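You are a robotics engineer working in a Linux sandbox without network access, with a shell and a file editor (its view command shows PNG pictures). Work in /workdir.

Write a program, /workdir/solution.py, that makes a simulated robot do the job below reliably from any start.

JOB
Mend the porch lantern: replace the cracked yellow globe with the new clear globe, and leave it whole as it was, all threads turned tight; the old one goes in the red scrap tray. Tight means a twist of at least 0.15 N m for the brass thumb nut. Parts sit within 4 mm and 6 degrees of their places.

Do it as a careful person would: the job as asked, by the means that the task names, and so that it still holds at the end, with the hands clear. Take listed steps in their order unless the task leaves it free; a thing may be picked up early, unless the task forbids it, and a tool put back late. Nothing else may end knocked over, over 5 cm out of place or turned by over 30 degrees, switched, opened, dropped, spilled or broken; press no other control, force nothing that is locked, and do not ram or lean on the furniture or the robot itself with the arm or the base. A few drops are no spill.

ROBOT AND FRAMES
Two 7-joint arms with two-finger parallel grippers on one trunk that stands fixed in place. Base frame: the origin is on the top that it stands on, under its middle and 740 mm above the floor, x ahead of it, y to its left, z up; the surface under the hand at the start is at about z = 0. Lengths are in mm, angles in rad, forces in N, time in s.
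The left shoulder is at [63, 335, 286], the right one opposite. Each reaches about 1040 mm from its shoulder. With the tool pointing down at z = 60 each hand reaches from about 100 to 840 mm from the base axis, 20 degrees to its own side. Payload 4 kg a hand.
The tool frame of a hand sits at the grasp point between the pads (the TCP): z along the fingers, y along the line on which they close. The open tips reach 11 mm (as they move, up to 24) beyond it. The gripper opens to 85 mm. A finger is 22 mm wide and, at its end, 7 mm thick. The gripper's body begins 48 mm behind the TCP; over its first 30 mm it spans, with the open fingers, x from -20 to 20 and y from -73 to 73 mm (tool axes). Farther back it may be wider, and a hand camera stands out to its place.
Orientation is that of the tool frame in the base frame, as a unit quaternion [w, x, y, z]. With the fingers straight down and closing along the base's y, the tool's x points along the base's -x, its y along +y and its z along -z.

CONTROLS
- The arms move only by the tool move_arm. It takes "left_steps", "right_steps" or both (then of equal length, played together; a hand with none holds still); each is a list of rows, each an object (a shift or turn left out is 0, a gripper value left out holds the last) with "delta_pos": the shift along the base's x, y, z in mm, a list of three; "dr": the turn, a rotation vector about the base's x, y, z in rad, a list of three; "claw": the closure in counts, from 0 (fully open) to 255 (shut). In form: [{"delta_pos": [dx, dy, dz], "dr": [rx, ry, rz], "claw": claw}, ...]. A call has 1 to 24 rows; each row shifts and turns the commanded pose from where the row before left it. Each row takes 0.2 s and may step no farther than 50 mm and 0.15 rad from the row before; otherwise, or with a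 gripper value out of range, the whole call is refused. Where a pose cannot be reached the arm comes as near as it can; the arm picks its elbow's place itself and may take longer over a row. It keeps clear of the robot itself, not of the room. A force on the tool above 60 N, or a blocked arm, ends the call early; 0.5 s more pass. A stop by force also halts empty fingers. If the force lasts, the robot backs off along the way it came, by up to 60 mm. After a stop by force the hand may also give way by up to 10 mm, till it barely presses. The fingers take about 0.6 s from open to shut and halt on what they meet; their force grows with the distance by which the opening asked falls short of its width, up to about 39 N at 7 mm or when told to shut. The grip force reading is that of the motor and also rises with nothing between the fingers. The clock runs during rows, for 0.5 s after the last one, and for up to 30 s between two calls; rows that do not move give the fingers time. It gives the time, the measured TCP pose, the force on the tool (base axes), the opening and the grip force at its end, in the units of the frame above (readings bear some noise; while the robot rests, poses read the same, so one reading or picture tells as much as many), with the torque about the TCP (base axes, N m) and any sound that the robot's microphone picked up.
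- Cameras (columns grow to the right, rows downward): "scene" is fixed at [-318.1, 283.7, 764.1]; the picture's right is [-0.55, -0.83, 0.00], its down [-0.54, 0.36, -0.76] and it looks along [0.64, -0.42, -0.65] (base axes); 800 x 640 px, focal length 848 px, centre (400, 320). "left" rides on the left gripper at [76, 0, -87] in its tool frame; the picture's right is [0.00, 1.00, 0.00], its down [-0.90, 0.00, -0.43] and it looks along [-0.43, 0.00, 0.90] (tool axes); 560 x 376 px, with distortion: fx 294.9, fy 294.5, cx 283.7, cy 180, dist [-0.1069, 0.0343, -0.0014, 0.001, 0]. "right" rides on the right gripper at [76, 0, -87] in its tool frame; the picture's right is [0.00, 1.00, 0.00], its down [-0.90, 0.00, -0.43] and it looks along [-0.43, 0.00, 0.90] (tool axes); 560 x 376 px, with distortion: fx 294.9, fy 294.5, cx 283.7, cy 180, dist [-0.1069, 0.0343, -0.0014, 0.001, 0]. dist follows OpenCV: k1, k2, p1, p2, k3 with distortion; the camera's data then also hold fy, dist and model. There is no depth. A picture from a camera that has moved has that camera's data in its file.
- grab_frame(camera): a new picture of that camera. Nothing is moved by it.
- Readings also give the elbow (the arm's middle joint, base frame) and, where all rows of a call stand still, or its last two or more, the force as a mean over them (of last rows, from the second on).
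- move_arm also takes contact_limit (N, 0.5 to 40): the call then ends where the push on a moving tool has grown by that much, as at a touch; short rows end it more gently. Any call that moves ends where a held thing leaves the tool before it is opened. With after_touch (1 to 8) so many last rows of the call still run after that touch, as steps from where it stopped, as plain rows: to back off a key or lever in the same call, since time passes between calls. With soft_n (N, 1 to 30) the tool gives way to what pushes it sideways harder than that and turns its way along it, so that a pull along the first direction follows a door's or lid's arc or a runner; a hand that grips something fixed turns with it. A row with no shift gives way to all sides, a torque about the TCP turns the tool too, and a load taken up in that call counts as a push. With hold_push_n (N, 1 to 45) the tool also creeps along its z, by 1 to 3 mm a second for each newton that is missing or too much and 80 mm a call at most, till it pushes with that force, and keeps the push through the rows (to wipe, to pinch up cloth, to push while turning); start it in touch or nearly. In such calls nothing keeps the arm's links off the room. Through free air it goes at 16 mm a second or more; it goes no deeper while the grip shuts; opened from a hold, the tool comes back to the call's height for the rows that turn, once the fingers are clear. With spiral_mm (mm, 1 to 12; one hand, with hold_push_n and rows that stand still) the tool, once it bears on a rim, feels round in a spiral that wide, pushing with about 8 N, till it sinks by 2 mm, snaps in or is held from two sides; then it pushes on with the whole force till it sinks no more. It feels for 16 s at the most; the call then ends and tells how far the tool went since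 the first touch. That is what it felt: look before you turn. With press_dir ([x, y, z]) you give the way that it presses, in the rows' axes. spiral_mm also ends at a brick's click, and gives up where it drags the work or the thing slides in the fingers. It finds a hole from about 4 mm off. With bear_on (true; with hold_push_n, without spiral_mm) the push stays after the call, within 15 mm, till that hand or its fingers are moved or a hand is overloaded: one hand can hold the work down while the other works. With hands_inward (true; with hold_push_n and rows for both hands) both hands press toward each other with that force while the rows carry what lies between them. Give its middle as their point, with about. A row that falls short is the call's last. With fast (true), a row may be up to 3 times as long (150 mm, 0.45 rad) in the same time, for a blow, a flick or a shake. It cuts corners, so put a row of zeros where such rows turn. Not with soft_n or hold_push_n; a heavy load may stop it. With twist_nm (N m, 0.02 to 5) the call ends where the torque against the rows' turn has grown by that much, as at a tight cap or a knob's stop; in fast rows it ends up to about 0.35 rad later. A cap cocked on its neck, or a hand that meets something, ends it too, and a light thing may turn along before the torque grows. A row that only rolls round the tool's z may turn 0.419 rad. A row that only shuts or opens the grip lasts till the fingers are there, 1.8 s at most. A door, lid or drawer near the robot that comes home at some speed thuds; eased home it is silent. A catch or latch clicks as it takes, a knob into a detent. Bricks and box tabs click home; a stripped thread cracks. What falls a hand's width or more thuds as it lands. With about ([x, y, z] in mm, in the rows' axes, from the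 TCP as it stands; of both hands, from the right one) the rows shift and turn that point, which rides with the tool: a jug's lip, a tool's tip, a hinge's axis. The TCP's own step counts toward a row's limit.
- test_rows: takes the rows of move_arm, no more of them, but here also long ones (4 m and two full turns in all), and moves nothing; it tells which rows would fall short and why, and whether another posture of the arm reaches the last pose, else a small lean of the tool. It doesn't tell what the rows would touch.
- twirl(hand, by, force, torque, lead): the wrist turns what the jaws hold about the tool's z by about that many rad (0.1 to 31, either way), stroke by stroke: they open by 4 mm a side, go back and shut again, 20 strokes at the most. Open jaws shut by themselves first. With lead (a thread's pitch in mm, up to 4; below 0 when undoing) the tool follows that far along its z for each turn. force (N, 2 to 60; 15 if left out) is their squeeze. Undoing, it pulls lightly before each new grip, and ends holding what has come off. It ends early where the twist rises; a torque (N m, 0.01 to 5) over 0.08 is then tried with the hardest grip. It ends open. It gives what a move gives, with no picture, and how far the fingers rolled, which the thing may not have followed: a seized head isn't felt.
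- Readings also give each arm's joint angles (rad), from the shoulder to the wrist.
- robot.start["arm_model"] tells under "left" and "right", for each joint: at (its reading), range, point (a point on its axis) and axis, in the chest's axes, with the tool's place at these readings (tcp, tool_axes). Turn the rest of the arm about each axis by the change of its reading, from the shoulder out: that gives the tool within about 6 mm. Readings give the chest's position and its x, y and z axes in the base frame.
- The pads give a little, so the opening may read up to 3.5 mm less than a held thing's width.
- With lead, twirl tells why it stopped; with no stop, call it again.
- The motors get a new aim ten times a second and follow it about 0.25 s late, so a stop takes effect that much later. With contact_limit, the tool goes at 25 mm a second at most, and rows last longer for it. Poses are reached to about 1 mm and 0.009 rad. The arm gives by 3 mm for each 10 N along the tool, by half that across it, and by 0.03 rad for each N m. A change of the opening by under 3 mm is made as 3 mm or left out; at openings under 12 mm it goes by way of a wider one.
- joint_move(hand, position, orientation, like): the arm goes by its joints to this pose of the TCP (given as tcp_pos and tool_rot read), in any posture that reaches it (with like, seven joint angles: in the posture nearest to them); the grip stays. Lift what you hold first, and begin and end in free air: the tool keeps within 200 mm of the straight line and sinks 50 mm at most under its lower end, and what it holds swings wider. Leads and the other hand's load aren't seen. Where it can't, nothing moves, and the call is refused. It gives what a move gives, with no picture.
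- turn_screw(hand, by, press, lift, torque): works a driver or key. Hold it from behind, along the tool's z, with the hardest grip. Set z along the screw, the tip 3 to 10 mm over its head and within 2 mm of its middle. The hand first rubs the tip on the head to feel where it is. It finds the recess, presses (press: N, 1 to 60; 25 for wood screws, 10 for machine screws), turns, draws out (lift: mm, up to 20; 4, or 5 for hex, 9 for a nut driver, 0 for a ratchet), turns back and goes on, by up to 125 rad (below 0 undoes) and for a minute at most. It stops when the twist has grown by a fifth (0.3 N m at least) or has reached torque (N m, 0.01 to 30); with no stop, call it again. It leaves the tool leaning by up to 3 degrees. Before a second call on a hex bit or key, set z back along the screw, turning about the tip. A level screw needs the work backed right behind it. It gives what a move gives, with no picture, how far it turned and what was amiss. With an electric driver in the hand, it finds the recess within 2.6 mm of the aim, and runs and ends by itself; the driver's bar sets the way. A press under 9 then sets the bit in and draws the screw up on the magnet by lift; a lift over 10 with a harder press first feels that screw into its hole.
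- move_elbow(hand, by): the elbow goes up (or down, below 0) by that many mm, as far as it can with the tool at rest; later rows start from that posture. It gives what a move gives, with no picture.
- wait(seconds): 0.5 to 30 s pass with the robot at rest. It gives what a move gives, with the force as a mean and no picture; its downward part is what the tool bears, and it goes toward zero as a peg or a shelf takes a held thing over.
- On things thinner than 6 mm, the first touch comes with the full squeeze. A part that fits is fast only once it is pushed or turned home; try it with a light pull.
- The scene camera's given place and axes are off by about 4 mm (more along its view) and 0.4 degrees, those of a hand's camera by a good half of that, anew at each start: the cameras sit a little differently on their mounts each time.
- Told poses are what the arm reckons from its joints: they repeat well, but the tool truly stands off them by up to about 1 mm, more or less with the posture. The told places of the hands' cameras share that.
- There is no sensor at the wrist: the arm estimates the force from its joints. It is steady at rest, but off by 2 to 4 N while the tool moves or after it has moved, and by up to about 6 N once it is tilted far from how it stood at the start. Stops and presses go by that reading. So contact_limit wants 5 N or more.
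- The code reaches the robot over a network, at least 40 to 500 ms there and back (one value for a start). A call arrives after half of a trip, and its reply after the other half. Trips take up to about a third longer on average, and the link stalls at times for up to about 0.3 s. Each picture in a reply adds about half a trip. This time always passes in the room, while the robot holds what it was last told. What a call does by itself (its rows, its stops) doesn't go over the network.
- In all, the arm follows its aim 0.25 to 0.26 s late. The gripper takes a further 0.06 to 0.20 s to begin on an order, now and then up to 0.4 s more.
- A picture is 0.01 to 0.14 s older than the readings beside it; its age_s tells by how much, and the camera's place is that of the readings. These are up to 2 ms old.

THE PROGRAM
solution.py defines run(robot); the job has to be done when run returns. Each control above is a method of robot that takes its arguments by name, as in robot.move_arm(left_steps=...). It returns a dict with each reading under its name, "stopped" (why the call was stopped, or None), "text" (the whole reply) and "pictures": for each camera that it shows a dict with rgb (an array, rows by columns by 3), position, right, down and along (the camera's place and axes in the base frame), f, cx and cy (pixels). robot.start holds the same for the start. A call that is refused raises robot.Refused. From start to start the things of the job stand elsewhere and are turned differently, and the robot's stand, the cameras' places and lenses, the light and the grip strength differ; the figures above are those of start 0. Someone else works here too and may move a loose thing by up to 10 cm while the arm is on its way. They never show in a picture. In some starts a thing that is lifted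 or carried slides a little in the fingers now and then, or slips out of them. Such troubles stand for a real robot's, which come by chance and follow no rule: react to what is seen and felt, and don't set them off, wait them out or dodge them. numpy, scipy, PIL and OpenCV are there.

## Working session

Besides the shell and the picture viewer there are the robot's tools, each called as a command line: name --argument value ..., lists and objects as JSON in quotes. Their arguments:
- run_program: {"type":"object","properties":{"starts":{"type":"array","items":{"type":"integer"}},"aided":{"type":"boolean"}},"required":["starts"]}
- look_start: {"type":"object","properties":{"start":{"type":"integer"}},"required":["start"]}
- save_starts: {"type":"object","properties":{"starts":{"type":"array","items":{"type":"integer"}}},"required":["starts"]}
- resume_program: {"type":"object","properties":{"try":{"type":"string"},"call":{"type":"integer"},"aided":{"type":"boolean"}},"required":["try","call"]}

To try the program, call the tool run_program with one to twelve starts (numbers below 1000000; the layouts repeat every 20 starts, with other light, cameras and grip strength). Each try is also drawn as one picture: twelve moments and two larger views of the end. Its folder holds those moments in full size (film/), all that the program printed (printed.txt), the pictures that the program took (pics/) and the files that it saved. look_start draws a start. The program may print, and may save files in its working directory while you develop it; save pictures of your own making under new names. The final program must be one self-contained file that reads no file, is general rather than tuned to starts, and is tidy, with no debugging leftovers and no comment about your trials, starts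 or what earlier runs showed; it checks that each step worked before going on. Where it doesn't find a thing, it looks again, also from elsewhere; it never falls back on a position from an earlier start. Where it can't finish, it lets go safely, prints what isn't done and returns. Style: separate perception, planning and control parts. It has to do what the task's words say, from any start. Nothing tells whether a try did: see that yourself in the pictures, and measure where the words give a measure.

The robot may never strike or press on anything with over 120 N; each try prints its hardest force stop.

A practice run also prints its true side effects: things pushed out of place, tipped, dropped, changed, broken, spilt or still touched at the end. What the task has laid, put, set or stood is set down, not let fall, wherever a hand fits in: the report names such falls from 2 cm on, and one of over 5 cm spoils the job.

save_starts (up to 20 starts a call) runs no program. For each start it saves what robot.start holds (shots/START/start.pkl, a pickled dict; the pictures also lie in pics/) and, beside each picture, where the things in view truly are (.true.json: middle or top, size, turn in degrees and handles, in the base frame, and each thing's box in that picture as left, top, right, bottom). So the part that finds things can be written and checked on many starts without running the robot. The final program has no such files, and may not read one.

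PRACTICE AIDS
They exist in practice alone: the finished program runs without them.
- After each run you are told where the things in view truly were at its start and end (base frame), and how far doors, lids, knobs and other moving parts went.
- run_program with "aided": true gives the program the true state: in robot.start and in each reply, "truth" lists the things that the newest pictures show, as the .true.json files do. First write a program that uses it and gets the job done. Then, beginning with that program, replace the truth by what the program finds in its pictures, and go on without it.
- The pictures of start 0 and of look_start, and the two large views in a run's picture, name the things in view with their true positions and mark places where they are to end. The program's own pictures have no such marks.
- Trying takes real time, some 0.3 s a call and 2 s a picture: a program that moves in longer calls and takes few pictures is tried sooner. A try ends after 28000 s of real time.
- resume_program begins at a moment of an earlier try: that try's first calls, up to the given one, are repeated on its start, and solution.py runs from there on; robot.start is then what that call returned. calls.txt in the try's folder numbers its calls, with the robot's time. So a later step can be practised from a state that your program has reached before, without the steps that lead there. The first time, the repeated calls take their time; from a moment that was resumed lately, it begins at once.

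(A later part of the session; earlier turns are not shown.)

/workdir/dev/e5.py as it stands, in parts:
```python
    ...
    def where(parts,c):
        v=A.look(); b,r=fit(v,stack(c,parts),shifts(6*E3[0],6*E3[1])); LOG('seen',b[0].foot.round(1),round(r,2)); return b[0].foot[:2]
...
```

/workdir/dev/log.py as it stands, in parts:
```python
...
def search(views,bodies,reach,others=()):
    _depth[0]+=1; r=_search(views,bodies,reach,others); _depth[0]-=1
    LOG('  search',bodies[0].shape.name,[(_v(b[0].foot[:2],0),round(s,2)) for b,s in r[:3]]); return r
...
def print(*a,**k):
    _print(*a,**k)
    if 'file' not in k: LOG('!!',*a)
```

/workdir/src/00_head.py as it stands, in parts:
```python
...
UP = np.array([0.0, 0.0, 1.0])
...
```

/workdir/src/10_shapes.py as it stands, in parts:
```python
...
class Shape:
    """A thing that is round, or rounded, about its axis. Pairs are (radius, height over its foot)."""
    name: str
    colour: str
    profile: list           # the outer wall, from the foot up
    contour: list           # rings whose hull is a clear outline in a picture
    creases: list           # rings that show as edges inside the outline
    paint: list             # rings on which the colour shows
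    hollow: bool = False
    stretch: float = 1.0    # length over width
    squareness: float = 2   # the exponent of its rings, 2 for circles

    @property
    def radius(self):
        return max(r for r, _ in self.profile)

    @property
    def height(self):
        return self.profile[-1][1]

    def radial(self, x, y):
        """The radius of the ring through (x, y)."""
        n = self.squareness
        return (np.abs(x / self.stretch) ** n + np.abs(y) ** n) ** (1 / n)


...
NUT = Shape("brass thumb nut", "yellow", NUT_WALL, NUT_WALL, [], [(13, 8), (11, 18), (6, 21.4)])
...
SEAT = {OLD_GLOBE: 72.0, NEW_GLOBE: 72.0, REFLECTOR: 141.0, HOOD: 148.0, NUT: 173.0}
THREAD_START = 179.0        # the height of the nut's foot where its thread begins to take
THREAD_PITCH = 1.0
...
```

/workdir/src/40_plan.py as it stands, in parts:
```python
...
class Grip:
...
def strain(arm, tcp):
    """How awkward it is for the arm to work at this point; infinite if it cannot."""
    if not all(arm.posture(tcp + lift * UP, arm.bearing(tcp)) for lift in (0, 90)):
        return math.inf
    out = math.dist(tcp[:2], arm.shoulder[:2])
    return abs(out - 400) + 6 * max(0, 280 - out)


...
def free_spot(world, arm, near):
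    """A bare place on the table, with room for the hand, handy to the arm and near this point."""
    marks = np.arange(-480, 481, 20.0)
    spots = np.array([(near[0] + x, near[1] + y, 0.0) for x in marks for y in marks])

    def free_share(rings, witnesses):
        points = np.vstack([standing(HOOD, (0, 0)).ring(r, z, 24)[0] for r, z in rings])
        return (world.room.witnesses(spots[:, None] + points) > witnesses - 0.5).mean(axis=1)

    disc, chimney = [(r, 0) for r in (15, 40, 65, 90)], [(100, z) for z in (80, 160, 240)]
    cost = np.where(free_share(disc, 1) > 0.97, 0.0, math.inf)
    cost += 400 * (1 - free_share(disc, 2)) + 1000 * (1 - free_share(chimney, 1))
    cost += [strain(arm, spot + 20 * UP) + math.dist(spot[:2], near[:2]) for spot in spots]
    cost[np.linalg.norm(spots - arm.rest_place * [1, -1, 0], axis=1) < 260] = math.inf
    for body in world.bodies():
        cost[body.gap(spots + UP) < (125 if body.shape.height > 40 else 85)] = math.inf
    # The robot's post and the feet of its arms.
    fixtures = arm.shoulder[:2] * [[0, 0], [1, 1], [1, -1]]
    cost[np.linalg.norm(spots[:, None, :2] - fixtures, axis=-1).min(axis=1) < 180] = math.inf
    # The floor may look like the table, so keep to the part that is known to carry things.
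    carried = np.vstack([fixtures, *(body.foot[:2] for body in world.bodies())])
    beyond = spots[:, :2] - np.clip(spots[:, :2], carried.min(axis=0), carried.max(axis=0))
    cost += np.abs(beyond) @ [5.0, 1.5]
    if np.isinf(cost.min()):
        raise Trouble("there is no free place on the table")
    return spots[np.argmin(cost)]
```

```bash
cd /workdir && cat src/60_job.py
```

```text
class Job:
    """The steps of the job, each with its checks."""

    STROKE = 5.4            # one turn of the wrist, centred on the arm's bearing
    PUSH = 12.0             # presses the lantern on the table so that it does not turn along
    TORQUE = 0.3            # twice what counts as tight
    # The foot's height from which a part has to be exactly over the rod, and how high over its
    # seat it may seem to stop when it is home.
    THREADING = {NEW_GLOBE: (88, 4.5), REFLECTOR: (178, 4.5), HOOD: (166, 4.5), NUT: (186, 7.7)}

    def __init__(self, robot):
        self.link = Link(robot)
        self.arms = [Arm(self.link, hand, robot.start["arm_model"][hand]) for hand in ("left", "right")]
        self.world = World()
        self.arm = None
        self.hold = None

    # ---- Finding things ----

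    def held(self):
        return [self.hold.placed(self.arm.tcp, self.arm.axes)] if self.hold else []

    def travel(self, xy, heading):
        height = CLEAR_HEIGHT + (GRIPS[self.hold.shape].height if self.hold else 25)
        self.arm.rise(height)
        self.arm.jump(within_reach(self.arm, np.array([xy[0], xy[1], height])), heading)

    def rest(self):
        if self.arm:
            self.arm.rise(CLEAR_HEIGHT + 70)
            self.arm.rest()

    def overview(self):
        """Views of the whole table, from both hands at rest and from the scene camera."""
        self.rest()
        for arm in self.arms:
            arm.rest()
        scene = self.link.call("grab_frame", camera="scene")["pictures"]["scene"]
        return [View(scene)] + [arm.look() for arm in self.arms]

    def outlooks(self):
        """Ever new sets of views: the overview first, then from above one place after another."""
        yield self.overview()
        for y in (-150, 150, -400, 400):
            self.use(best_arm(self.arms, [np.array([330, y, CLEAR_HEIGHT])], self.arm) if not self.hold else self.arm)
            views = []
            for heading in (-0.8, 0.8):
                self.travel((330, y), heading + self.arm.bearing((330, y)))
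                views.append(self.arm.look())
            yield views

    def find(self, *shapes):
        """Make sure that the places of these things are known."""
        outlooks = self.outlooks()
        while missing := [shape for shape in shapes if not self.world.knows(shape)]:
            views = next(outlooks, None)
            if views is None:
                raise Trouble(f"the {missing[0].name} is nowhere to be seen")
            for shape in missing:
                self.world.discover(views, shape)

    def survey(self):
        views = self.overview()
        for view in views + [View(self.link.robot.start["pictures"][arm.hand]) for arm in self.arms]:
            self.world.room.add(view)
        for shape in (BASE, TRAY, NEW_GLOBE):
            self.world.discover(views, shape)
        self.find(BASE, TRAY, NEW_GLOBE)

    def use(self, arm):
        if arm is not self.arm:
            self.rest()
            self.arm = arm

    def go_over(self, tcp, opening, target):
        """Travel to above a working point, at a heading that leaves the hand room down there."""
        tried = []
        for heading in headings(self.world, self.arm, tcp, opening, target):
            if len(tried) < 4 and all(abs(heading - other) > 0.6 for other in tried):
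                tried.append(heading)
                self.travel(tcp, heading)
                if self.arm.can_reach(tcp):
                    return
        raise Trouble(f"the {self.arm.hand} hand has no room at the {target.name}")

    def approach(self, shape, work_height, hover, opening, roll=None):
        """Come over a thing, looking twice on the way down, since it may have been moved."""
        for _ in range(5):
            self.find(shape)
            place = self.world.body(shape).foot
            if roll is None:
                self.go_over(np.array([*place[:2], work_height]), opening, shape)
            else:
                self.travel(place, self.arm.bearing(place) + roll)
            if not self.still_there(shape, 22):
                continue
            place = self.world.body(shape).foot
            self.arm.move(np.array([*place[:2], hover]), opening=None if self.hold else opening)
            if self.still_there(shape, 7):
                return
        raise Trouble(f"the {shape.name} does not stay where it is seen")

    def still_there(self, shape, reach, view=None):
        before = self.world.body(shape).foot
        seen = self.world.track(view or self.arm.look(), shape, reach, self.held())
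        return seen and math.dist(before, self.world.body(shape).foot) < 1.5 * reach

    def calibrate(self):
        """Find how the hand's camera sits, from two opposite looks at the lantern."""
        arm, world, sightings = self.arm, self.world, []
        self.approach(BASE, LANTERN_HOVER, LANTERN_HOVER, 60, math.pi - self.STROKE / 2)
        bodies = [world.body(shape) for shape in world.group(BASE)]
        for second in (False, True):
            if second:
                arm.jump(arm.aim, arm.heading - math.pi)
            view = arm.look()
            found, rating = fit(view, bodies, shifts(*np.diag([11, 11, 7])), world.bodies(world.group(BASE)))
            if rating < World.SURE:
                raise Trouble("the lantern is not clear in the picture")
            sightings.append((found[0].foot, view.axes))
        xy, offset = camera_error(sightings)
        if np.linalg.norm(offset) > 10:
            raise Trouble("two looks at the lantern do not agree")
        world.loose[BASE] = standing(BASE, xy)
        arm.camera_offset, arm.calibrated = offset, True

    # ---- Taking and putting ----

    def shut(self, part, rows=()):
        self.arm.play([*rows, self.arm.claw(GRIPS[part].squeeze)])
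        if not self.arm.holds(GRIPS[part].width):
            raise Trouble(f"the fingers did not close on the {part.name}")

    def reach_for(self, part, roll=None):
        """Bring the open fingers down round a part."""
        arm, grip = self.arm, GRIPS[part]
        on_lantern = part in self.world.mounted
        height = self.world.body(part).foot[2] + grip.height
        self.approach(part, height, LANTERN_HOVER if on_lantern else height + 65,
                      grip.width + FINGER_ROOM, roll)
        body = self.world.body(part)
        top = max(body.foot[2] + part.height, BASE.height * on_lantern)
        arm.move(np.array([*body.foot[:2], top + 32]))
        if arm.lower(height) and arm.tcp[2] > height + 2:
            raise Trouble(f"the fingers met something beside the {part.name}")
        arm.centre(body.foot[:2], 0.8)

    def take_hold(self, part):
        arm = self.arm
        self.hold = Hold(self.world.body(part), arm.look(), arm.tcp, arm.axes)
        self.world.remove(part)

    def pick(self, part):
        on_lantern = part in self.world.mounted
        if part is NUT and on_lantern:
            self.unscrew()
        else:
            self.reach_for(part)
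            self.shut(part)
            self.take_hold(part)
        self.arm.rise(GRIPS[part].height + (BASE.height + 8 if on_lantern else 30), stride=12)
        self.check_hold()

    def check_hold(self):
        if not self.arm.holds(GRIPS[self.hold.shape].width):
            raise Trouble(f"the {self.hold.shape.name} has left the fingers")

    def look_at_hold(self):
        """Look how the part sits in the fingers. Gives the view and whether the part has slid."""
        self.check_hold()
        view = self.arm.look()
        return view, self.hold.follow(view, self.arm.tcp, self.arm.axes)

    def let_go(self, hover):
        part, self.hold = self.hold.shape, None
        self.arm.set_opening(GRIPS[part].width + FINGER_ROOM)
        self.arm.rise(self.arm.tcp[2] + 12, stride=6)
        self.arm.rise(hover)

    def set_down(self, foot):
        """From above it, stand the held part at this point and see that it stands there."""
        arm, part = self.arm, self.hold.shape
        self.look_at_hold()
        tcp, axes = self.hold.tool_pose(foot, arm.heading)
        arm.move(tcp + 85 * UP, axes)
        for _ in range(2):
            touched = arm.lower(tcp[2] - 10)
            self.check_hold()
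            if arm.tcp[2] < tcp[2] + 2.5:
                break
        if not touched or arm.tcp[2] > tcp[2] + 14:
            raise Trouble(f"the {part.name} did not meet the surface where it should")
        self.world.loose[part] = standing(part, foot, foot[2])
        self.let_go(tcp[2] + 65)
        if not self.still_there(part, 12):
            raise Trouble(f"the {part.name} does not stand where it was put")

    def park(self):
        part = self.hold.shape
        near = self.world.body(BASE).foot if self.world.knows(BASE) else self.arm.tcp
        spot = free_spot(self.world, self.arm, near)
        self.go_over(spot + GRIPS[part].height * UP, GRIPS[part].width + FINGER_ROOM, part)
        self.set_down(spot)

    def scrap(self):
        grip = GRIPS[self.hold.shape]
        self.approach(TRAY, TRAY_FLOOR + grip.height, 130 + grip.height, grip.width + FINGER_ROOM)
        self.set_down(self.world.body(TRAY).foot + TRAY_FLOOR * UP)

    def aim_at_rod(self, heading):
        """Hover with the held part over the rod, and see how both stand."""
        arm, part = self.arm, self.hold.shape
        aside = pointing_down(heading)[:, 0] * (-40 if part is HOOD else 0)
        for _ in range(4):
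            above = self.world.body(BASE).foot + (BASE.height + 14) * UP
            arm.move(*self.hold.tool_pose(above + aside, heading))
            view, slid = self.look_at_hold()
            if slid and part is NUT and self.regrips < 3:
                self.regrips += 1
                raise Trouble("the nut has slid in the fingers")
            if self.still_there(BASE, 7, view):
                arm.move(*self.hold.tool_pose(self.world.body(BASE).foot + above[2] * UP, heading))
                return
            if not self.world.knows(BASE):
                break
        raise Trouble("the lantern is not where it was")

    def mount(self):
        """Slide the held part down over the rod till it is home."""
        arm, part = self.arm, self.hold.shape
        grip, (narrow, play) = GRIPS[part], self.THREADING[part]
        self.find(BASE)
        place = self.world.body(BASE).foot
        if part is NUT:
            self.travel(place, arm.bearing(place) + self.STROKE / 2)
        else:
            self.go_over(place + (SEAT[part] + grip.height) * UP, grip.width + FINGER_ROOM, BASE)
        heading = arm.heading
        for _ in range(3):
            self.aim_at_rod(heading)
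            tcp, _ = self.hold.tool_pose(self.world.body(BASE).foot + SEAT[part] * UP, heading)
            if not arm.lower(tcp[2] - SEAT[part] + narrow):
                arm.centre(tcp[:2])
            touched = arm.lower(tcp[2] - 5)
            for _ in range(2):
                self.check_hold()
                if touched and arm.tcp[2] > tcp[2] + play:
                    arm.feel_for_hole()
            self.check_hold()
            if touched and arm.tcp[2] < tcp[2] + play:
                break
            arm.rise(tcp[2] - SEAT[part] + BASE.height + 14, stride=12)
        else:
            raise Trouble(f"the {part.name} does not go over the rod")
        self.world.mounted.append(part)
        if part is NUT:
            self.hold, self.world.nut_rise = None, THREAD_START - SEAT[NUT]
            return
        self.let_go(LANTERN_HOVER)
        view = arm.look()
        if not (self.still_there(BASE, 7, view) and self.world.shows(view, part)):
            self.world.remove(part)
            raise Trouble(f"the {part.name} is not seen on its seat")

    # ---- The thread ----

    def regrip_nut(self, roll):
        """Open a little, roll the wrist back to this angle from the bearing and take the nut anew."""
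        arm, grip = self.arm, GRIPS[NUT]
        tcp = self.world.body(NUT).foot + grip.height * UP
        back = roll - wrap(arm.heading - arm.bearing(tcp))
        rows = [arm.claw(grip.width + 10), *arm.rows_to(tcp + 1.5 * UP), *arm.rows_round(back)]
        if arm.play(rows):
            raise Trouble("the hand met something beside the nut")
        self.shut(NUT, arm.rows_to(tcp))

    def turn_nut(self, angle, torque=None, stride=0.41):
        turned, stopped = self.arm.screw(angle, self.PUSH, torque, stride)
        rise = self.world.nut_rise + math.copysign(turned, angle) / math.tau * THREAD_PITCH
        self.world.nut_rise = float(np.clip(rise, 0, THREAD_START - SEAT[NUT]))
        return turned, stopped

    def unscrew(self):
        """Turn the nut off its thread and end holding it."""
        self.reach_for(NUT, -self.STROKE / 2)
        self.shut(NUT)
        to_go = (THREAD_START - SEAT[NUT] - self.world.nut_rise) / THREAD_PITCH * math.tau + 3.5
        for _ in range(14):
            to_go -= self.turn_nut(self.STROKE)[0]
            if to_go < 0 and self.nut_comes_off():
                return
            self.regrip_nut(-self.STROKE / 2)
        raise Trouble("the nut does not come off")

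    def nut_comes_off(self):
        """Lift the nut a little and see whether the lantern stays behind."""
        arm, hood = self.arm, self.world.body(HOOD)
        low = arm.tcp
        self.take_hold(NUT)
        arm.rise(low[2] + 9, stride=4)
        self.check_hold()
        spans = shifts([4, 0, 0], [0, 4, 0], [0, 0, 6])
        (seen,), _ = fit(arm.look(), [hood.shifted(4 * UP)], spans, self.held())
        if seen.foot[2] < hood.foot[2] + 4:
            return True
        arm.lower(low[2])
        self.hold = None
        self.world.mounted.append(NUT)
        return False

    def screw_on(self):
        """Run the nut, held on the rod, down its thread and turn it tight."""
        thread = (THREAD_START - SEAT[NUT]) / THREAD_PITCH * math.tau
        for _ in range(16):
            stopped = self.turn_nut(-self.STROKE, self.TORQUE)[1]
            if stopped and self.nut_resists():
                if self.world.nut_rise < 1.5:
                    break
                self.regrip_nut(-self.STROKE / 2)
                self.turn_nut(self.STROKE)
            self.regrip_nut(self.STROKE / 2)
        else:
            raise Trouble("the nut does not come tight")
        self.world.nut_rise = 0.0
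        self.arm.set_opening(GRIPS[NUT].width + FINGER_ROOM)
        self.arm.rise(LANTERN_HOVER, stride=15)
        view = self.arm.look()
        if not (self.still_there(BASE, 7, view) and self.world.shows(view, NUT)):
            raise Trouble("the nut is not seen on the hood")
        self.tight = True

    def nut_resists(self):
        """Whether the nut takes the full torque once more, slowly and in a fresh grip."""
        self.regrip_nut(max(wrap(self.arm.heading - self.arm.bearing(self.arm.tcp)), -1.5))
        return self.turn_nut(-0.6, self.TORQUE, stride=0.04)[1]

    # ---- The order of things ----

    def is_done(self, part, goal):
        world = self.world
        if goal is BASE:
            return part in world.mounted and (part is not NUT or self.tight)
        if goal is TRAY:
            return (part in world.loose and world.knows(TRAY)
                    and math.dist(world.body(part).foot[:2], world.body(TRAY).foot[:2]) < 25)
        return part in world.loose

    def attempt(self, part, goal):
        """One try at bringing a part to the lantern, to the tray or, with no goal, aside."""
        if not self.hold:
            self.find(BASE, part, goal or BASE)
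            if self.is_done(part, goal):
                return
            lantern = self.world.body(BASE).foot + SEAT[part] * UP
            places = [self.world.body(part).foot, self.world.body(TRAY).foot if goal is TRAY else lantern]
            places = [place + GRIPS[part].height * UP for place in places]
            self.use(best_arm(self.arms, places, self.arm))
            if not self.arm.calibrated:
                self.calibrate()
            if part is NUT and goal is BASE and part in self.world.mounted:
                self.reach_for(NUT, self.STROKE / 2)
                self.shut(NUT)
            else:
                self.pick(part)
        if self.hold:
            {BASE: self.mount, TRAY: self.scrap, None: self.park}[goal]()
        if part is NUT and goal is BASE:
            self.screw_on()

    def recover(self, part):
        """Get the hand free after a step has failed, and see what has become of the part."""
        arm = self.arm
        if self.hold and arm.holds(GRIPS[part].width):
            arm.rise(CLEAR_HEIGHT, stride=12)
            self.park()
            return
        self.hold = None
        arm.set_opening(min(85, max(arm.opening, GRIPS[part].width + FINGER_ROOM)))
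        arm.rise(CLEAR_HEIGHT, stride=15)
        if part not in self.world.loose:
            self.check_seat(part)

    def check_seat(self, part):
        """See whether a part that may have fallen is on the lantern."""
        self.world.remove(part)
        self.world.mounted.append(part)
        try:
            self.approach(BASE, LANTERN_HOVER, LANTERN_HOVER, 60, 0.0)
            if self.world.shows(self.arm.look(), part):
                return
        except Trouble:
            pass
        self.world.remove(part)

    def bring(self, part, goal):
        self.regrips, self.tight = 0, False
        for _ in range(7):
            try:
                self.attempt(part, goal)
                if self.is_done(part, goal):
                    return
            except Trouble as trouble:
                print(f"Trying again: {trouble}.")
                try:
                    self.recover(part)
                except Trouble as further:
                    print(f"Also, {further}.")
        raise Trouble(f"the {part.name} could not be brought to its place")

    def stand_down(self):
        """Set down whatever is still held and take the hands away."""
        for step in (lambda: self.hold and self.recover(self.hold.shape), self.rest):
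            try:
                step()
            except Trouble as trouble:
                print(f"While standing down, {trouble}.")


STEPS = [
    ("undo the thumb nut", NUT, None),
    ("take off the hood", HOOD, None),
    ("take off the reflector", REFLECTOR, None),
    ("put the cracked globe in the scrap tray", OLD_GLOBE, TRAY),
    ("put on the clear globe", NEW_GLOBE, BASE),
    ("put the reflector back", REFLECTOR, BASE),
    ("put the hood back", HOOD, BASE),
    ("screw the thumb nut tight", NUT, BASE),
]


def run(robot):
    job, steps = Job(robot), list(STEPS)
    try:
        job.survey()
        while steps:
            job.bring(*steps[0][1:])
            steps.pop(0)
        print("The lantern is mended.")
    except Trouble as trouble:
        print(f"Stopped: {trouble}. Not done: {'; '.join(step[0] for step in steps)}.")
    job.stand_down()
```

```bash
cd /workdir && cat dev/log.py dev/x1.py dev/t8.py dev/lib.py dev/t4.py
```

```text
import pickle as _pk, time as _tm, traceback as _tb
_t0=_tm.time(); TR={}; _n=[0,0]; _f=open('log.txt','w')
def LOG(*a): print(*a,file=_f,flush=True)
_SH={'lantern base':'base','brass thumb nut':'nut','lantern hood':'hood','clear globe':'new','cracked yellow globe':'old','red scrap tray':'tray'}
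_last={}
def tr():
    out=[]
    for n,t in TR.items():
        if 'centre' in t and 'leaflet' not in n:
            s='%s%s/%d/%d'%(_SH.get(n,n),str([int(v) for v in t['centre']]).replace(' ',''),t['yaw'],t['tilt'])
            if _last.get(n)!=s: out.append(s); _last[n]=s
    return ' '.join(out)
def _v(x,n=1): return str(np.round(np.asarray(x,float),n).tolist()).replace(' ','')
_call=Link.call
def _logged(self,control,**a):
    _n[1]+=1
    try: r=_call(self,control,**a)
    except Trouble as e: LOG('#%d'%_n[1],e); raise
    for t in r.get('truth') or []: TR[t['name']]=t
    if control=='grab_frame':
        c=a['camera']; p=dict(r['pictures'][c]); p['truth']=r.get('truth'); s=self.readings
        if c!='scene':
            p.update(tcp=np.array(s[c+'_tcp_pos']),R=Rotation.from_quat(np.roll(s[c+'_tool_rot'],-1)).as_matrix(),opening=s[c+'_opening'])
            p['offset']=[x.camera_offset for x in _J[0].arms if x.hand==c][0]
        _pk.dump(p,open('p%03d.pkl'%_n[1],'wb')); LOG('#%d P%s'%(_n[1],c[0]),tr())
    elif control=='test_rows':
        if 'would fall short' in r['text']: LOG('#%d test'%_n[1],r['text'][:200])
    else:
        h=a.get('hand') or ('left' if 'left_steps' in a else 'right')
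        R=Rotation.from_quat(np.roll(r[h+'_tool_rot'],-1)).as_matrix()
        ex=[l[:230] for l in r['text'].split('\n') if l and not l.startswith(('time_s','left_','right_','chest')) and 'joints allow' not in l]
        ex=[l.replace('the force on the tool changed by as much as was asked','TOUCH').replace('the torque grew by the amount asked','TWIST').split('; the commanded')[0].replace('stopped in row ','r').replace(' (left hand):','').replace(' (right hand):','') for l in ex]
        o=' '.join('%s=%s'%(k[:2],v) for k,v in a.items() if k not in('left_steps','right_steps','hand','position','orientation','like','press_dir'))
        t=math.degrees(math.hypot(*R[:2,2]))
        LOG('#%d %.0fs %s%s'%(_n[1],r['time_s'],h[0],control[0]),_v(r[h+'_tcp_pos']),'h%.2f'%math.atan2(R[1,0],R[0,0])+(' t%.0f'%t if t>1 else ''),'F'+_v(r[h+'_force'],0).replace('.0',''),'T%.2f'%r[h+'_torque'][2],'o%.1f/%d'%(r[h+'_opening'],round(r[h+'_finger_force'])),'q%.1f,%.1f'%(r[h+'_joint angles'][2],r[h+'_joint angles'][6]),o,'; '.join(ex))
    return r
Link.call=_logged
_J=[]
def _wrap(cls,name,show):
    f=getattr(cls,name)
    def g(self,*a,**k):
        r=f(self,*a,**k); show(self,r,*a); return r
    setattr(cls,name,g)
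_wrap(Job,'__init__',lambda s,r,*a:_J.append(s))
_wrap(Job,'calibrate',lambda s,r:LOG('  CAL',_v(s.world.body(BASE).foot),_v(s.arm.camera_offset)))
_wrap(Job,'bring',lambda s,r,p,g:LOG('== DONE',p.name,g and g.name,'real %d'%(_tm.time()-_t0)))
_wrap(Hold,'__init__',lambda s,r,*a:LOG('  HOLD',_v(s.part.foot),'bias',_v(s.bias)))
_wrap(Hold,'follow',lambda s,r,*a:LOG('  FOLLOW',r,_v(s.part.foot),'tilt %.0f'%math.degrees(math.asin(s.part.axis[0])),_fits[-2:]))
_fits=[]
_fit=fit
def fit(*a,**k):
    r=_fit(*a,**k); _fits.append(round(r[1],2)); return r
_sight=sight; _depth=[0]
def sight(view,bodies,reach,others=()):
    r=_sight(view,bodies,reach,others)
    if not _depth[0]: LOG('  see',bodies[0].shape.name,_v(r[0][0].foot),'%.2f (%.2f)'%(r[1],_fits[-1]))
    return r
_search=search
def search(views,bodies,reach,others=()):
    _depth[0]+=1; r=_search(views,bodies,reach,others); _depth[0]-=1
    LOG('  search',bodies[0].shape.name,[(_v(b[0].foot[:2],0),round(s,2)) for b,s in r[:3]]); return r
_print=print
def print(*a,**k):
    _print(*a,**k)
    if 'file' not in k: LOG('!!',*a)
_run=run
def run(robot):
    _run(robot)
    j=_J[0]
    if not getattr(j,'tight',False) or int(j.world.body(BASE).foot[0]/20)%2: return
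    LOG('EXTRA'); A=j.arm
    j.reach_for(NUT,1.0)
    for tw in (0.2,0.3,0.45,0.6,0.8,1.1):
        j.shut(NUT); j.link.call('wait',seconds=1); LOG('SCREW',tw,A.screw(-0.4,25,tw,0.04)); j.link.call('wait',seconds=1); A.look()
        A.play([A.claw(36)]+A.rows_to(j.world.body(NUT).foot+27.5*UP)); A.move(j.world.body(NUT).foot+27.5*UP)
    j.rest()
__name__='x'
exec(open('/workdir/dev/t4.py').read())
import types
ims=[]
xs,ys=np.arange(650,-150,-4.),np.arange(650,-650,-4.)
G=np.stack([*np.meshgrid(xs,ys,indexing='ij'),np.zeros((len(xs),len(ys)))],-1)
def px(p): return (int((650-p[1])/4),int((650-p[0])/4))
for s in range(20,40):
    vs,T,st=survey_views(s); link=Link(types.SimpleNamespace(start=st)); arms=[Arm(link,h,st['arm_model'][h]) for h in('left','right')]
    w=World()
    for v in vs: w.room.add(v)
    w.loose[BASE]=standing(BASE,T['lantern hood']['centre']); w.loose[NEW_GLOBE]=standing(NEW_GLOBE,T['clear globe']['centre'])
    w.loose[TRAY]=Body(TRAY,np.array([*T['scrap']['top'][:2],0.]),turn(UP*np.radians(T['scrap']['yaw'])))
    im=np.ascontiguousarray(vs[2].sample(vs[2].p['rgb'],G)); L=w.body(BASE).foot
    def hand(tcp,h,col):
        R=pointing_down(h); cv2.line(im,px(tcp-73*R[:,1]),px(tcp+73*R[:,1]),col,2); cv2.line(im,px(tcp),px(tcp+100*R[:,0]),col,2)
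    A=best_arm(arms,[L+200*UP],None); out=A.hand[0]
    for p in (NUT,HOOD,REFLECTOR):
        w.remove(p); sp=free_spot(w,A,L); h=headings(w,A,sp+30*UP,50,p)[0]; w.loose[p]=standing(p,sp); cv2.circle(im,px(sp),int(p.radius/4),(0,255,0),1); hand(sp,h,(0,255,255))
    for p,goal in ((OLD_GLOBE,TRAY),(NEW_GLOBE,BASE)):
        A=best_arm(arms,[w.body(p).foot+70*UP,w.body(goal).foot+(74 if goal is TRAY else 142)*UP],A); out+=A.hand[0]
        t=w.body(p).foot+70*UP; h=headings(w,A,t,76,p)[0]; hand(t,h,(255,255,0)); out+='%.1f '%crowding(w,t,h,76,p)
        w.remove(p)
        if goal is TRAY: t=w.body(TRAY).foot+74*UP; h=headings(w,A,t,76,TRAY)[0]; hand(t,h,(255,0,255)); out+='%.1f '%crowding(w,t,h,76,TRAY); w.loose[p]=standing(p,t,4)
    cv2.putText(im,'%d %s'%(s,out),(4,14),0,0.45,(255,255,255),1,cv2.LINE_AA); ims.append(im)
sheet(ims,5)
import glob,pickle
src=''.join(open(f).read() for f in sorted(glob.glob('/workdir/src/*.py')))
exec(compile(src,'sol','exec'))
def loadv(f,offset=(0,0,0)):
    p=pickle.load(open(f,'rb'))
    bl=[Fingers(p['tcp'],p['R'],p['opening'])] if 'tcp' in p else []
    v=View(p,offset,bl); v.p=p; v.T={t['name']:t for t in (p.get('truth') or [])}
    return v
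def draw(v,bodies,others=(),half=None,out=360,label=''):
    m=Match(v,bodies,others,bodies[0].foot); uv=v.project(m.arms+m.pivot)
    if len(uv)==0: uv=v.project(bodies[0].foot[None])
    c=(uv.min(0)+uv.max(0))/2; half=half or max(20,(uv.max(0)-uv.min(0)).max()*0.62); s=out/2/half
    A=np.array([[s,0,out/2-s*c[0]],[0,s,out/2-s*c[1]]],float)
    im=cv2.warpAffine(np.ascontiguousarray(v.p['rgb']),A,(out,out),flags=cv2.INTER_CUBIC)
    for q in (uv-c)*s+out/2: cv2.circle(im,(int(q[0]*8),int(q[1]*8)),8,(255,0,255),-1,cv2.LINE_AA,3)
    cv2.putText(im,label,(4,14),0,0.45,(255,255,0),1,cv2.LINE_AA)
    return im
def sheet(ims,cols,f='/workdir/viz/a.png'):
    while len(ims)%cols: ims.append(np.zeros_like(ims[0]))
    cv2.imwrite(f,np.vstack([np.hstack(ims[i:i+cols]) for i in range(0,len(ims),cols)])[...,::-1])
exec(open('/workdir/dev/lib.py').read())
def survey_views(s):
    d=glob.glob('/workdir/runs/00[78]_start%d'%s)[0]
    st=pickle.load(open(d+'/start.pkl','rb'))
    vs=[loadv(d+'/p%03d.pkl'%n) for n in (3,4,5)]
    for h in ('left','right'):
        R=Rotation.from_quat(np.roll(st[h+'_tool_rot'],-1)).as_matrix()
        v=View(st['pictures'][h],(0,0,0),[Fingers(np.array(st[h+'_tcp_pos']),R,85)]); v.p=st['pictures'][h]; vs.append(v)
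    T={t['name']:t for t in st['truth']}
    for v in vs[:3]: T.update(v.T)
    return vs,T,st
if __name__=='__main__':
  xs,ys=np.arange(750,-250,-5.),np.arange(750,-750,-5.)
  G=np.stack([*np.meshgrid(xs,ys,indexing='ij'),np.zeros((len(xs),len(ys)))],-1)
  ims=[]
  for s in range(20,40):
    vs,T,_=survey_views(s)
    W=np.array([v.sample(v.colour('wood'),G) for v in vs])
    im=np.dstack([W[[0,3]].mean(0),W[[1,4]].mean(0),W[2]])*255
    ims.append(im.astype(np.uint8))
  sheet(ims,5)
```

```bash
cd /workdir && python3 - <<'E'
import re
f='src/40_plan.py'; s=open(f).read()
old=s[s.index("    cost = np.where(free_share(disc, 1) > 0.97"):s.index("    cost[np.linalg.norm(spots - arm.rest_place")]
new='''    bare = (free_share(disc, 1) + free_share(disc, 2)) / 2
    cost = np.where(bare > 0.8, 3000 * (1 - bare), math.inf) + 1000 * (1 - free_share(chimney, 1))
    cost += [strain(arm, spot + 20 * UP) / 2 + math.dist(spot[:2], near[:2]) for spot in spots]
'''
s=s.replace(old,new)
s=s.replace('''    cost += np.abs(beyond) @ [5.0, 1.5]
''','''    cost += np.abs(beyond) @ [8.0, 1.5]
    cost[spots[:, 0] < arm.shoulder[0]] = math.inf
''')
open(f,'w').write(s)
E
time python3 dev/t8.py
```

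```text
real	0m24.982s
user	0m41.764s
sys	0m0.782s
```

View /workdir/viz/a.png

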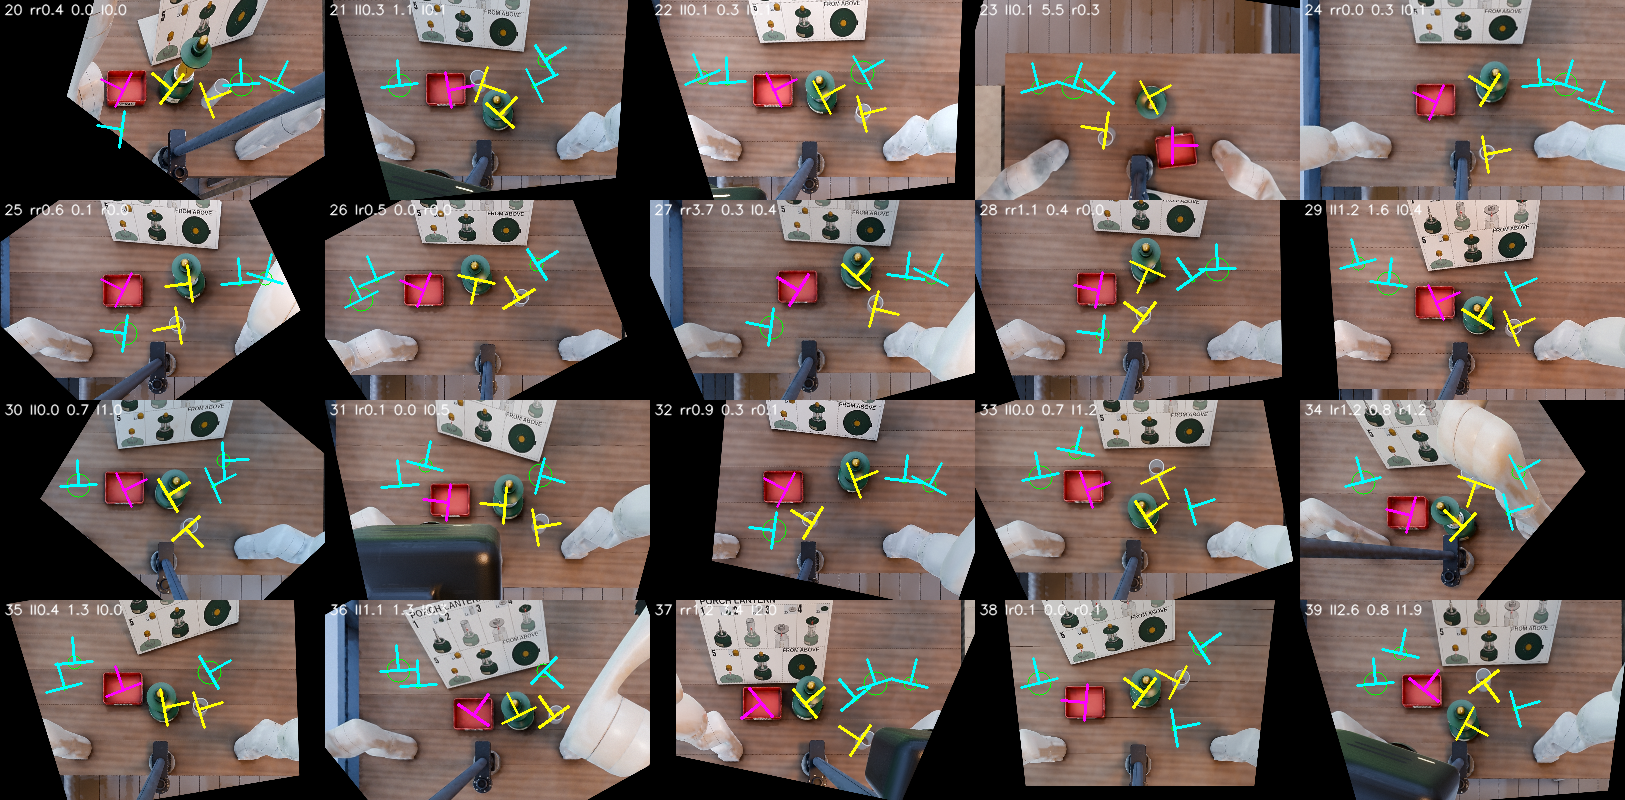

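```bash
cd /workdir && python3 - <<'E'
f='src/60_job.py'; s=open(f).read()
s=s.replace('''        thread = (THREAD_START - SEAT[NUT]) / THREAD_PITCH * math.tau
        for _ in range(16):''','''        for _ in range(16):''')
s=s.replace('''        self.hold = None

    # ---- Finding things ----''','''        self.hold = None
        self.regrips, self.tight = 0, False

    # ---- Finding things ----''')
if not s.endswith('\n'): s+='\n'
open(f,'w').write(s)
f='src/10_shapes.py'; s=open(f).read()
s=s.replace('''    @property
    def middle(self):
        return self.foot + self.axis * self.shape.height / 2

''','')
open(f,'w').write(s)
E
cat > dev/chk.py <<'E'
import ast,sys,builtins,glob,re,symtable
src=''.join(open(f).read() for f in sorted(glob.glob('/workdir/src/*.py')))
t=ast.parse(src); st=symtable.symtable(src,'s','exec')
g={s.get_name() for s in st.get_symbols() if s.is_assigned() or s.is_imported()}|set(dir(builtins))
def walk(tb):
    for s in tb.get_symbols():
        if s.is_global() and s.is_referenced() and s.get_name() not in g: print('undefined',s.get_name(),tb.get_name())
        if tb.get_type()=='function' and s.is_local() and not s.is_referenced() and s.get_name() not in('_','self','.0') and not any(s.get_name() in c.get_identifiers() for c in tb.get_children()): print('unused local',s.get_name(),tb.get_name())
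    for c in tb.get_children(): walk(c)
walk(st)
defs={n.name for n in ast.walk(t) if isinstance(n,(ast.FunctionDef,ast.ClassDef))}
stores={n.attr for n in ast.walk(t) if isinstance(n,ast.Attribute) and isinstance(n.ctx,ast.Store)}|{n.id for n in ast.walk(t) if isinstance(n,ast.Name) and isinstance(n.ctx,ast.Store)}
for n in ast.walk(t):
    if isinstance(n,ast.Attribute) and re.search(r'(^|\.)(self|arm|world|hold|job|view|body|part|grip|shape|link|room)$',ast.unparse(n.value)) and n.attr not in defs|stores: print('attr?',ast.unparse(n),n.lineno)
for d in defs|{s.get_name() for s in st.get_symbols()}:
    if len(re.findall(r'\b'+d+r'\b',src))<2 and d not in dir(builtins) and d!='__init__': print('unused',d)
for i,l in enumerate(src.split('\n')):
    if len(l)>105: print('long',i+1,len(l),l.strip()[:50])
print(len(src.split('\n')),'lines')
E
python3 dev/chk.py; cat src/*.py dev/log.py dev/x1.py > solution.py; nproc
```

```text
unused local marks along
unused local move fit
unused local count paint_points
unused local spans sight
unused local view share
unused local colour share
unused local shift search
unused local without bodies
unused local finger hand_points
unused local near free_spot
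long 733 108 return "would fall short" not in self.link.call("t
long 834 118 self.use(best_arm(self.arms, [np.array([330, y, CL
long 906 109 found, rating = fit(view, bodies, shifts(*np.diag(
long 1143 106 places = [self.world.body(part).foot, self.world.b
1230 lines
2
```

run_program --starts '[6,12,40,41,43,44,47,54]' --aided true

```text
start 6: the program ran to its end; ended at 822 s after 326 calls; force stops 0; side effects: none; picture: runs/009_start6/film.png
truly, at the start (base frame, mm): lantern base middle [331.0, 40.0, 91.0], turned -114.0 degrees; clear globe middle [254.0, -126.0, 38.0], turned -82.0 degrees; lantern hood middle [332.0, 43.0, 161.0], turned -114.0 degrees; brass thumb nut middle [332.0, 43.0, 184.0], turned -114.0 degrees; cracked yellow globe middle [332.0, 43.0, 110.0], turned -114.0 degrees; scrap top [290.0, 255.0, 4.0], turned -90.0 degrees; lantern leaflet middle [575.0, 54.0, 133.0], turned -91.0 degrees; red scrap tray middle [290.0, 255.0, 15.0], turned -90.0 degrees
truly, at the end (base frame, mm): lantern base middle [332.0, 40.0, 91.0], turned -113.0 degrees; clear globe middle [331.0, 42.0, 110.0], turned 36.0 degrees; lantern reflector middle [494.0, 401.0, 10.0], turned -30.0 degrees; lantern hood middle [333.0, 43.0, 160.0], turned -180.0 degrees; brass thumb nut middle [333.0, 42.0, 184.0], turned 172.0 degrees; cracked yellow globe middle [290.0, 255.0, 42.0], turned 147.0 degrees; scrap top [290.0, 255.0, 4.0], turned -90.0 degrees
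Trying again: the fingers did not close on the reflector.
Trying again: the reflector does not stay where it is seen.
The lantern is mended.

start 12: the program ran to its end; ended at 834 s after 380 calls; force stops 0; side effects: none; picture: runs/009_start12/film.png
truly, at the start (base frame, mm): lantern base middle [328.0, -169.0, 91.0], turned -85.0 degrees; clear globe middle [158.0, -1.0, 38.0], turned 47.0 degrees; lantern hood middle [328.0, -166.0, 161.0], turned -85.0 degrees; brass thumb nut middle [328.0, -166.0, 184.0], turned -85.0 degrees; cracked yellow globe middle [328.0, -166.0, 110.0], turned -85.0 degrees; scrap top [290.0, 105.0, 4.0], turned -90.0 degrees; lantern leaflet middle [595.0, -64.0, 133.0], turned -97.0 degrees; red scrap tray middle [290.0, 105.0, 15.0], turned -90.0 degrees
truly, at the end (base frame, mm): lantern base middle [330.0, -171.0, 91.0], turned -83.0 degrees; clear globe middle [329.0, -168.0, 110.0], turned 59.0 degrees; lantern hood middle [330.0, -167.0, 160.0], turned -70.0 degrees; brass thumb nut middle [329.0, -168.0, 184.0], turned -161.0 degrees; cracked yellow globe middle [291.0, 102.0, 42.0], turned -53.0 degrees; scrap top [290.0, 105.0, 4.0], turned -90.0 degrees
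Trying again: the right hand did not get to [ 329. -167.  223.].
Trying again: the cracked globe does not stand where it was put.
Trying again: the nut has slid in the fingers.
The lantern is mended.

start 40: the program ran to its end; ended at 521 s after 276 calls; force stops 0; side effects: lt nut is still touched; picture: runs/009_start40/film.png
truly, at the start (base frame, mm): lantern base middle [292.0, -40.0, 91.0], turned -109.0 degrees; clear globe middle [248.0, -177.0, 38.0], turned 119.0 degrees; lantern hood middle [293.0, -37.0, 161.0], turned -109.0 degrees; brass thumb nut middle [293.0, -38.0, 184.0], turned -109.0 degrees; cracked yellow globe middle [293.0, -38.0, 110.0], turned -109.0 degrees; scrap top [290.0, 155.0, 4.0], turned -90.0 degrees; lantern leaflet middle [545.0, -124.0, 133.0], turned -73.0 degrees; red scrap tray middle [290.0, 155.0, 15.0], turned -90.0 degrees
truly, at the end (base frame, mm): lantern base middle [292.0, -41.0, 91.0], turned -109.0 degrees; clear globe middle [293.0, -39.0, 110.0], turned 131.0 degrees; lantern hood middle [294.0, -38.0, 161.0], turned -109.0 degrees; brass thumb nut middle [286.0, 283.0, 296.0], turned 53.0 degrees; cracked yellow globe middle [290.0, 155.0, 42.0], turned -91.0 degrees; red scrap tray middle [290.0, 155.0, 15.0], turned -90.0 degrees
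Trying again: the cracked globe does not stand where it was put.
Trying again: the left hand has no room at the brass thumb nut.
Trying again: joint_move was refused: it found no way there; nothing moved.
Also, joint_move was refused: it found no way there; nothing moved.
Trying again: joint_move was refused: it found no way there; nothing moved.
Also, joint_move was refused: it found no way there; nothing moved.
Trying again: joint_move was refused: it found no way there; nothing moved.
Also, joint_move was refused: it found no way there; nothing moved.
Trying again: joint_move was refused: it found no way there; nothing moved.
Also, joint_move was refused: it found no way there; nothing moved.
Trying again: joint_move was refused: it found no way there; nothing moved.
Also, joint_move was refused: it found no way there; nothing moved.
Trying again: joint_move was refused: it found no way there; nothing moved.
Also, joint_move was refused: it found no way there; nothing moved.
Stopped: the brass thumb nut could not be brought to its place. Not done: screw the thumb nut tight.
While standing down, joint_move was refused: it found no way there; nothing moved.
While standing down, the right hand did not get to [286. 284. 355.].

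start 41: the program ran to its end; ended at 621 s after 246 calls; force stops 0; side effects: none; picture: runs/009_start41/film.png
truly, at the start (base frame, mm): lantern base middle [189.0, -52.0, 91.0], turned -74.0 degrees; clear globe middle [312.0, 24.0, 38.0], turned 178.0 degrees; lantern hood middle [188.0, -49.0, 161.0], turned -74.0 degrees; brass thumb nut middle [188.0, -49.0, 184.0], turned -74.0 degrees; cracked yellow globe middle [188.0, -49.0, 110.0], turned -74.0 degrees; scrap top [290.0, 155.0, 4.0], turned -90.0 degrees; lantern leaflet middle [564.0, 45.0, 133.0], turned -96.0 degrees; red scrap tray middle [290.0, 155.0, 15.0], turned -90.0 degrees
truly, at the end (base frame, mm): lantern base middle [190.0, -53.0, 91.0], turned -71.0 degrees; clear globe middle [189.0, -50.0, 110.0], turned -84.0 degrees; lantern hood middle [189.0, -50.0, 160.0], turned -75.0 degrees; brass thumb nut middle [189.0, -51.0, 184.0], turned 155.0 degrees; cracked yellow globe middle [291.0, 156.0, 42.0], turned -168.0 degrees; scrap top [290.0, 155.0, 4.0], turned -90.0 degrees
The lantern is mended.

start 43: the program ran to its end; ended at 753 s after 379 calls; force stops 0; side effects: none; picture: runs/009_start43/film.png
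truly, at the start (base frame, mm): lantern base middle [261.0, -42.0, 91.0], turned 94.0 degrees; clear globe middle [128.0, 125.0, 38.0], turned 21.0 degrees; lantern hood middle [261.0, -45.0, 161.0], turned 94.0 degrees; brass thumb nut middle [261.0, -45.0, 184.0], turned 94.0 degrees; scrap top [68.0, -140.0, 4.0], turned 97.0 degrees
truly, at the end (base frame, mm): lantern base middle [261.0, -42.0, 91.0], turned 94.0 degrees; clear globe middle [261.0, -45.0, 110.0], turned -22.0 degrees; lantern hood middle [260.0, -45.0, 160.0], turned 62.0 degrees; brass thumb nut middle [261.0, -45.0, 184.0], turned 69.0 degrees; cracked yellow globe middle [69.0, -138.0, 42.0], turned 46.0 degrees; scrap top [68.0, -140.0, 4.0], turned 97.0 degrees
Trying again: the nut has slid in the fingers.
Trying again: the nut has slid in the fingers.
Also, the brass thumb nut does not stand where it was put.
Trying again: the nut has slid in the fingers.
The lantern is mended.

start 44: the program ran to its end; ended at 230 s after 77 calls; force stops 0; side effects: lt nut is still touched; picture: runs/009_start44/film.png
truly, at the start (base frame, mm): lantern base middle [289.0, -114.0, 91.0], turned -124.0 degrees; clear globe middle [32.0, -92.0, 38.0], turned 1.0 degrees; lantern hood middle [291.0, -111.0, 161.0], turned -124.0 degrees; brass thumb nut middle [291.0, -111.0, 184.0], turned -124.0 degrees; cracked yellow globe middle [291.0, -111.0, 110.0], turned -124.0 degrees; scrap top [240.0, 105.0, 4.0], turned -90.0 degrees; lantern leaflet middle [563.0, -28.0, 133.0], turned -91.0 degrees
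truly, at the end (base frame, mm): lantern base middle [289.0, -114.0, 91.0], turned -123.0 degrees; clear globe middle [32.0, -92.0, 38.0], turned 1.0 degrees; lantern hood middle [290.0, -111.0, 161.0], turned -123.0 degrees; brass thumb nut middle [312.0, -311.0, 341.0], turned -13.0 degrees; cracked yellow globe middle [290.0, -111.0, 110.0], turned -123.0 degrees; scrap top [240.0, 105.0, 4.0], turned -90.0 degrees
Trying again: the brass thumb nut did not meet the surface where it should.
Also, joint_move was refused: it found no way there; nothing moved.
Trying again: joint_move was refused: it found no way there; nothing moved.
Also, the brass thumb nut did not meet the surface where it should.
Trying again: joint_move was refused: it found no way there; nothing moved.
Also, joint_move was refused: it found no way there; nothing moved.
Trying again: joint_move was refused: it found no way there; nothing moved.
Also, joint_move was refused: it found no way there; nothing moved.
Trying again: joint_move was refused: it found no way there; nothing moved.
Also, joint_move was refused: it found no way there; nothing moved.
Trying again: joint_move was refused: it found no way there; nothing moved.
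Also, joint_move was refused: it found no way there; nothing moved.
Trying again: joint_move was refused: it found no way there; nothing moved.
Also, joint_move was refused: it found no way there; nothing moved.
Stopped: the brass thumb nut could not be brought to its place. Not done: undo the thumb nut; take off the hood; take off the reflector; put the cracked globe in the scrap tray; put on the clear globe; put the reflector back; put the hood back; screw the thumb nut tight.
While standing down, joint_move was refused: it found no way there; nothing moved.
While standing down, joint_move was refused: it found no way there; nothing moved.

start 47: the program ran to its end; ended at 464 s after 190 calls; force stops 0; side effects: none; picture: runs/009_start47/film.png
truly, at the start (base frame, mm): lantern base middle [341.0, -177.0, 91.0], turned -102.0 degrees; clear globe middle [215.0, -245.0, 38.0], turned 61.0 degrees; lantern hood middle [342.0, -174.0, 161.0], turned -102.0 degrees; brass thumb nut middle [342.0, -174.0, 184.0], turned -102.0 degrees; cracked yellow globe middle [342.0, -174.0, 110.0], turned -102.0 degrees; scrap top [290.0, 55.0, 4.0], turned -90.0 degrees; lantern leaflet middle [563.0, -107.0, 133.0], turned -93.0 degrees
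truly, at the end (base frame, mm): lantern base middle [341.0, -176.0, 91.0], turned -101.0 degrees; clear globe middle [375.0, -335.0, 28.0], turned 62.0 degrees; lantern reflector middle [341.0, -473.0, 10.0], turned 74.0 degrees; lantern hood middle [121.0, 147.0, 13.0], turned 169.0 degrees; brass thumb nut middle [343.0, -374.0, 11.0], turned -34.0 degrees; cracked yellow globe middle [290.0, 55.0, 42.0], turned 162.0 degrees; scrap top [290.0, 55.0, 4.0], turned -90.0 degrees
Trying again: the left hand did not get to [ 214. -244.  355.].
Trying again: joint_move was refused: it found no way there; nothing moved.
Trying again: joint_move was refused: it found no way there; nothing moved.
Trying again: joint_move was refused: it found no way there; nothing moved.
Trying again: joint_move was refused: it found no way there; nothing moved.
Trying again: joint_move was refused: it found no way there; nothing moved.
Trying again: joint_move was refused: it found no way there; nothing moved.
Stopped: the clear globe could not be brought to its place. Not done: put on the clear globe; put the reflector back; put the hood back; screw the thumb nut tight.

start 54: the program ran to its end; ended at 988 s after 498 calls; force stops 0; side effects: none; picture: runs/009_start54/film.png
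truly, at the start (base frame, mm): lantern base middle [143.0, -5.0, 91.0], turned -87.0 degrees; clear globe middle [319.0, -53.0, 38.0], turned 82.0 degrees; lantern hood middle [142.0, -2.0, 161.0], turned -87.0 degrees; brass thumb nut middle [142.0, -2.0, 184.0], turned -87.0 degrees; scrap top [190.0, 205.0, 4.0], turned -90.0 degrees; lantern leaflet middle [484.0, 94.0, 133.0], turned -86.0 degrees; red scrap tray middle [190.0, 205.0, 15.0], turned -90.0 degrees
truly, at the end (base frame, mm): 
Trying again: the left hand did not get to [ 182. -181.  312.].
Trying again: the cracked globe does not stand where it was put.
Trying again: the left hand did not get to [152. -90.  54.].
Also, the left hand did not get to [152. -92. 285.].
Trying again: the left hand did not get to [152. -90.  54.].
Trying again: the brass thumb nut does not stay where it is seen.
Trying again: the brass thumb nut does not stay where it is seen.
Trying again: the brass thumb nut does not stay where it is seen.
Trying again: the left hand did not get to [152. -89.  54.].
Also, the left hand did not get to [153. -90. 285.].
Trying again: the right hand has no room at the brass thumb nut.
Stopped: the brass thumb nut could not be brought to its place. Not done: screw the thumb nut tight.
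```

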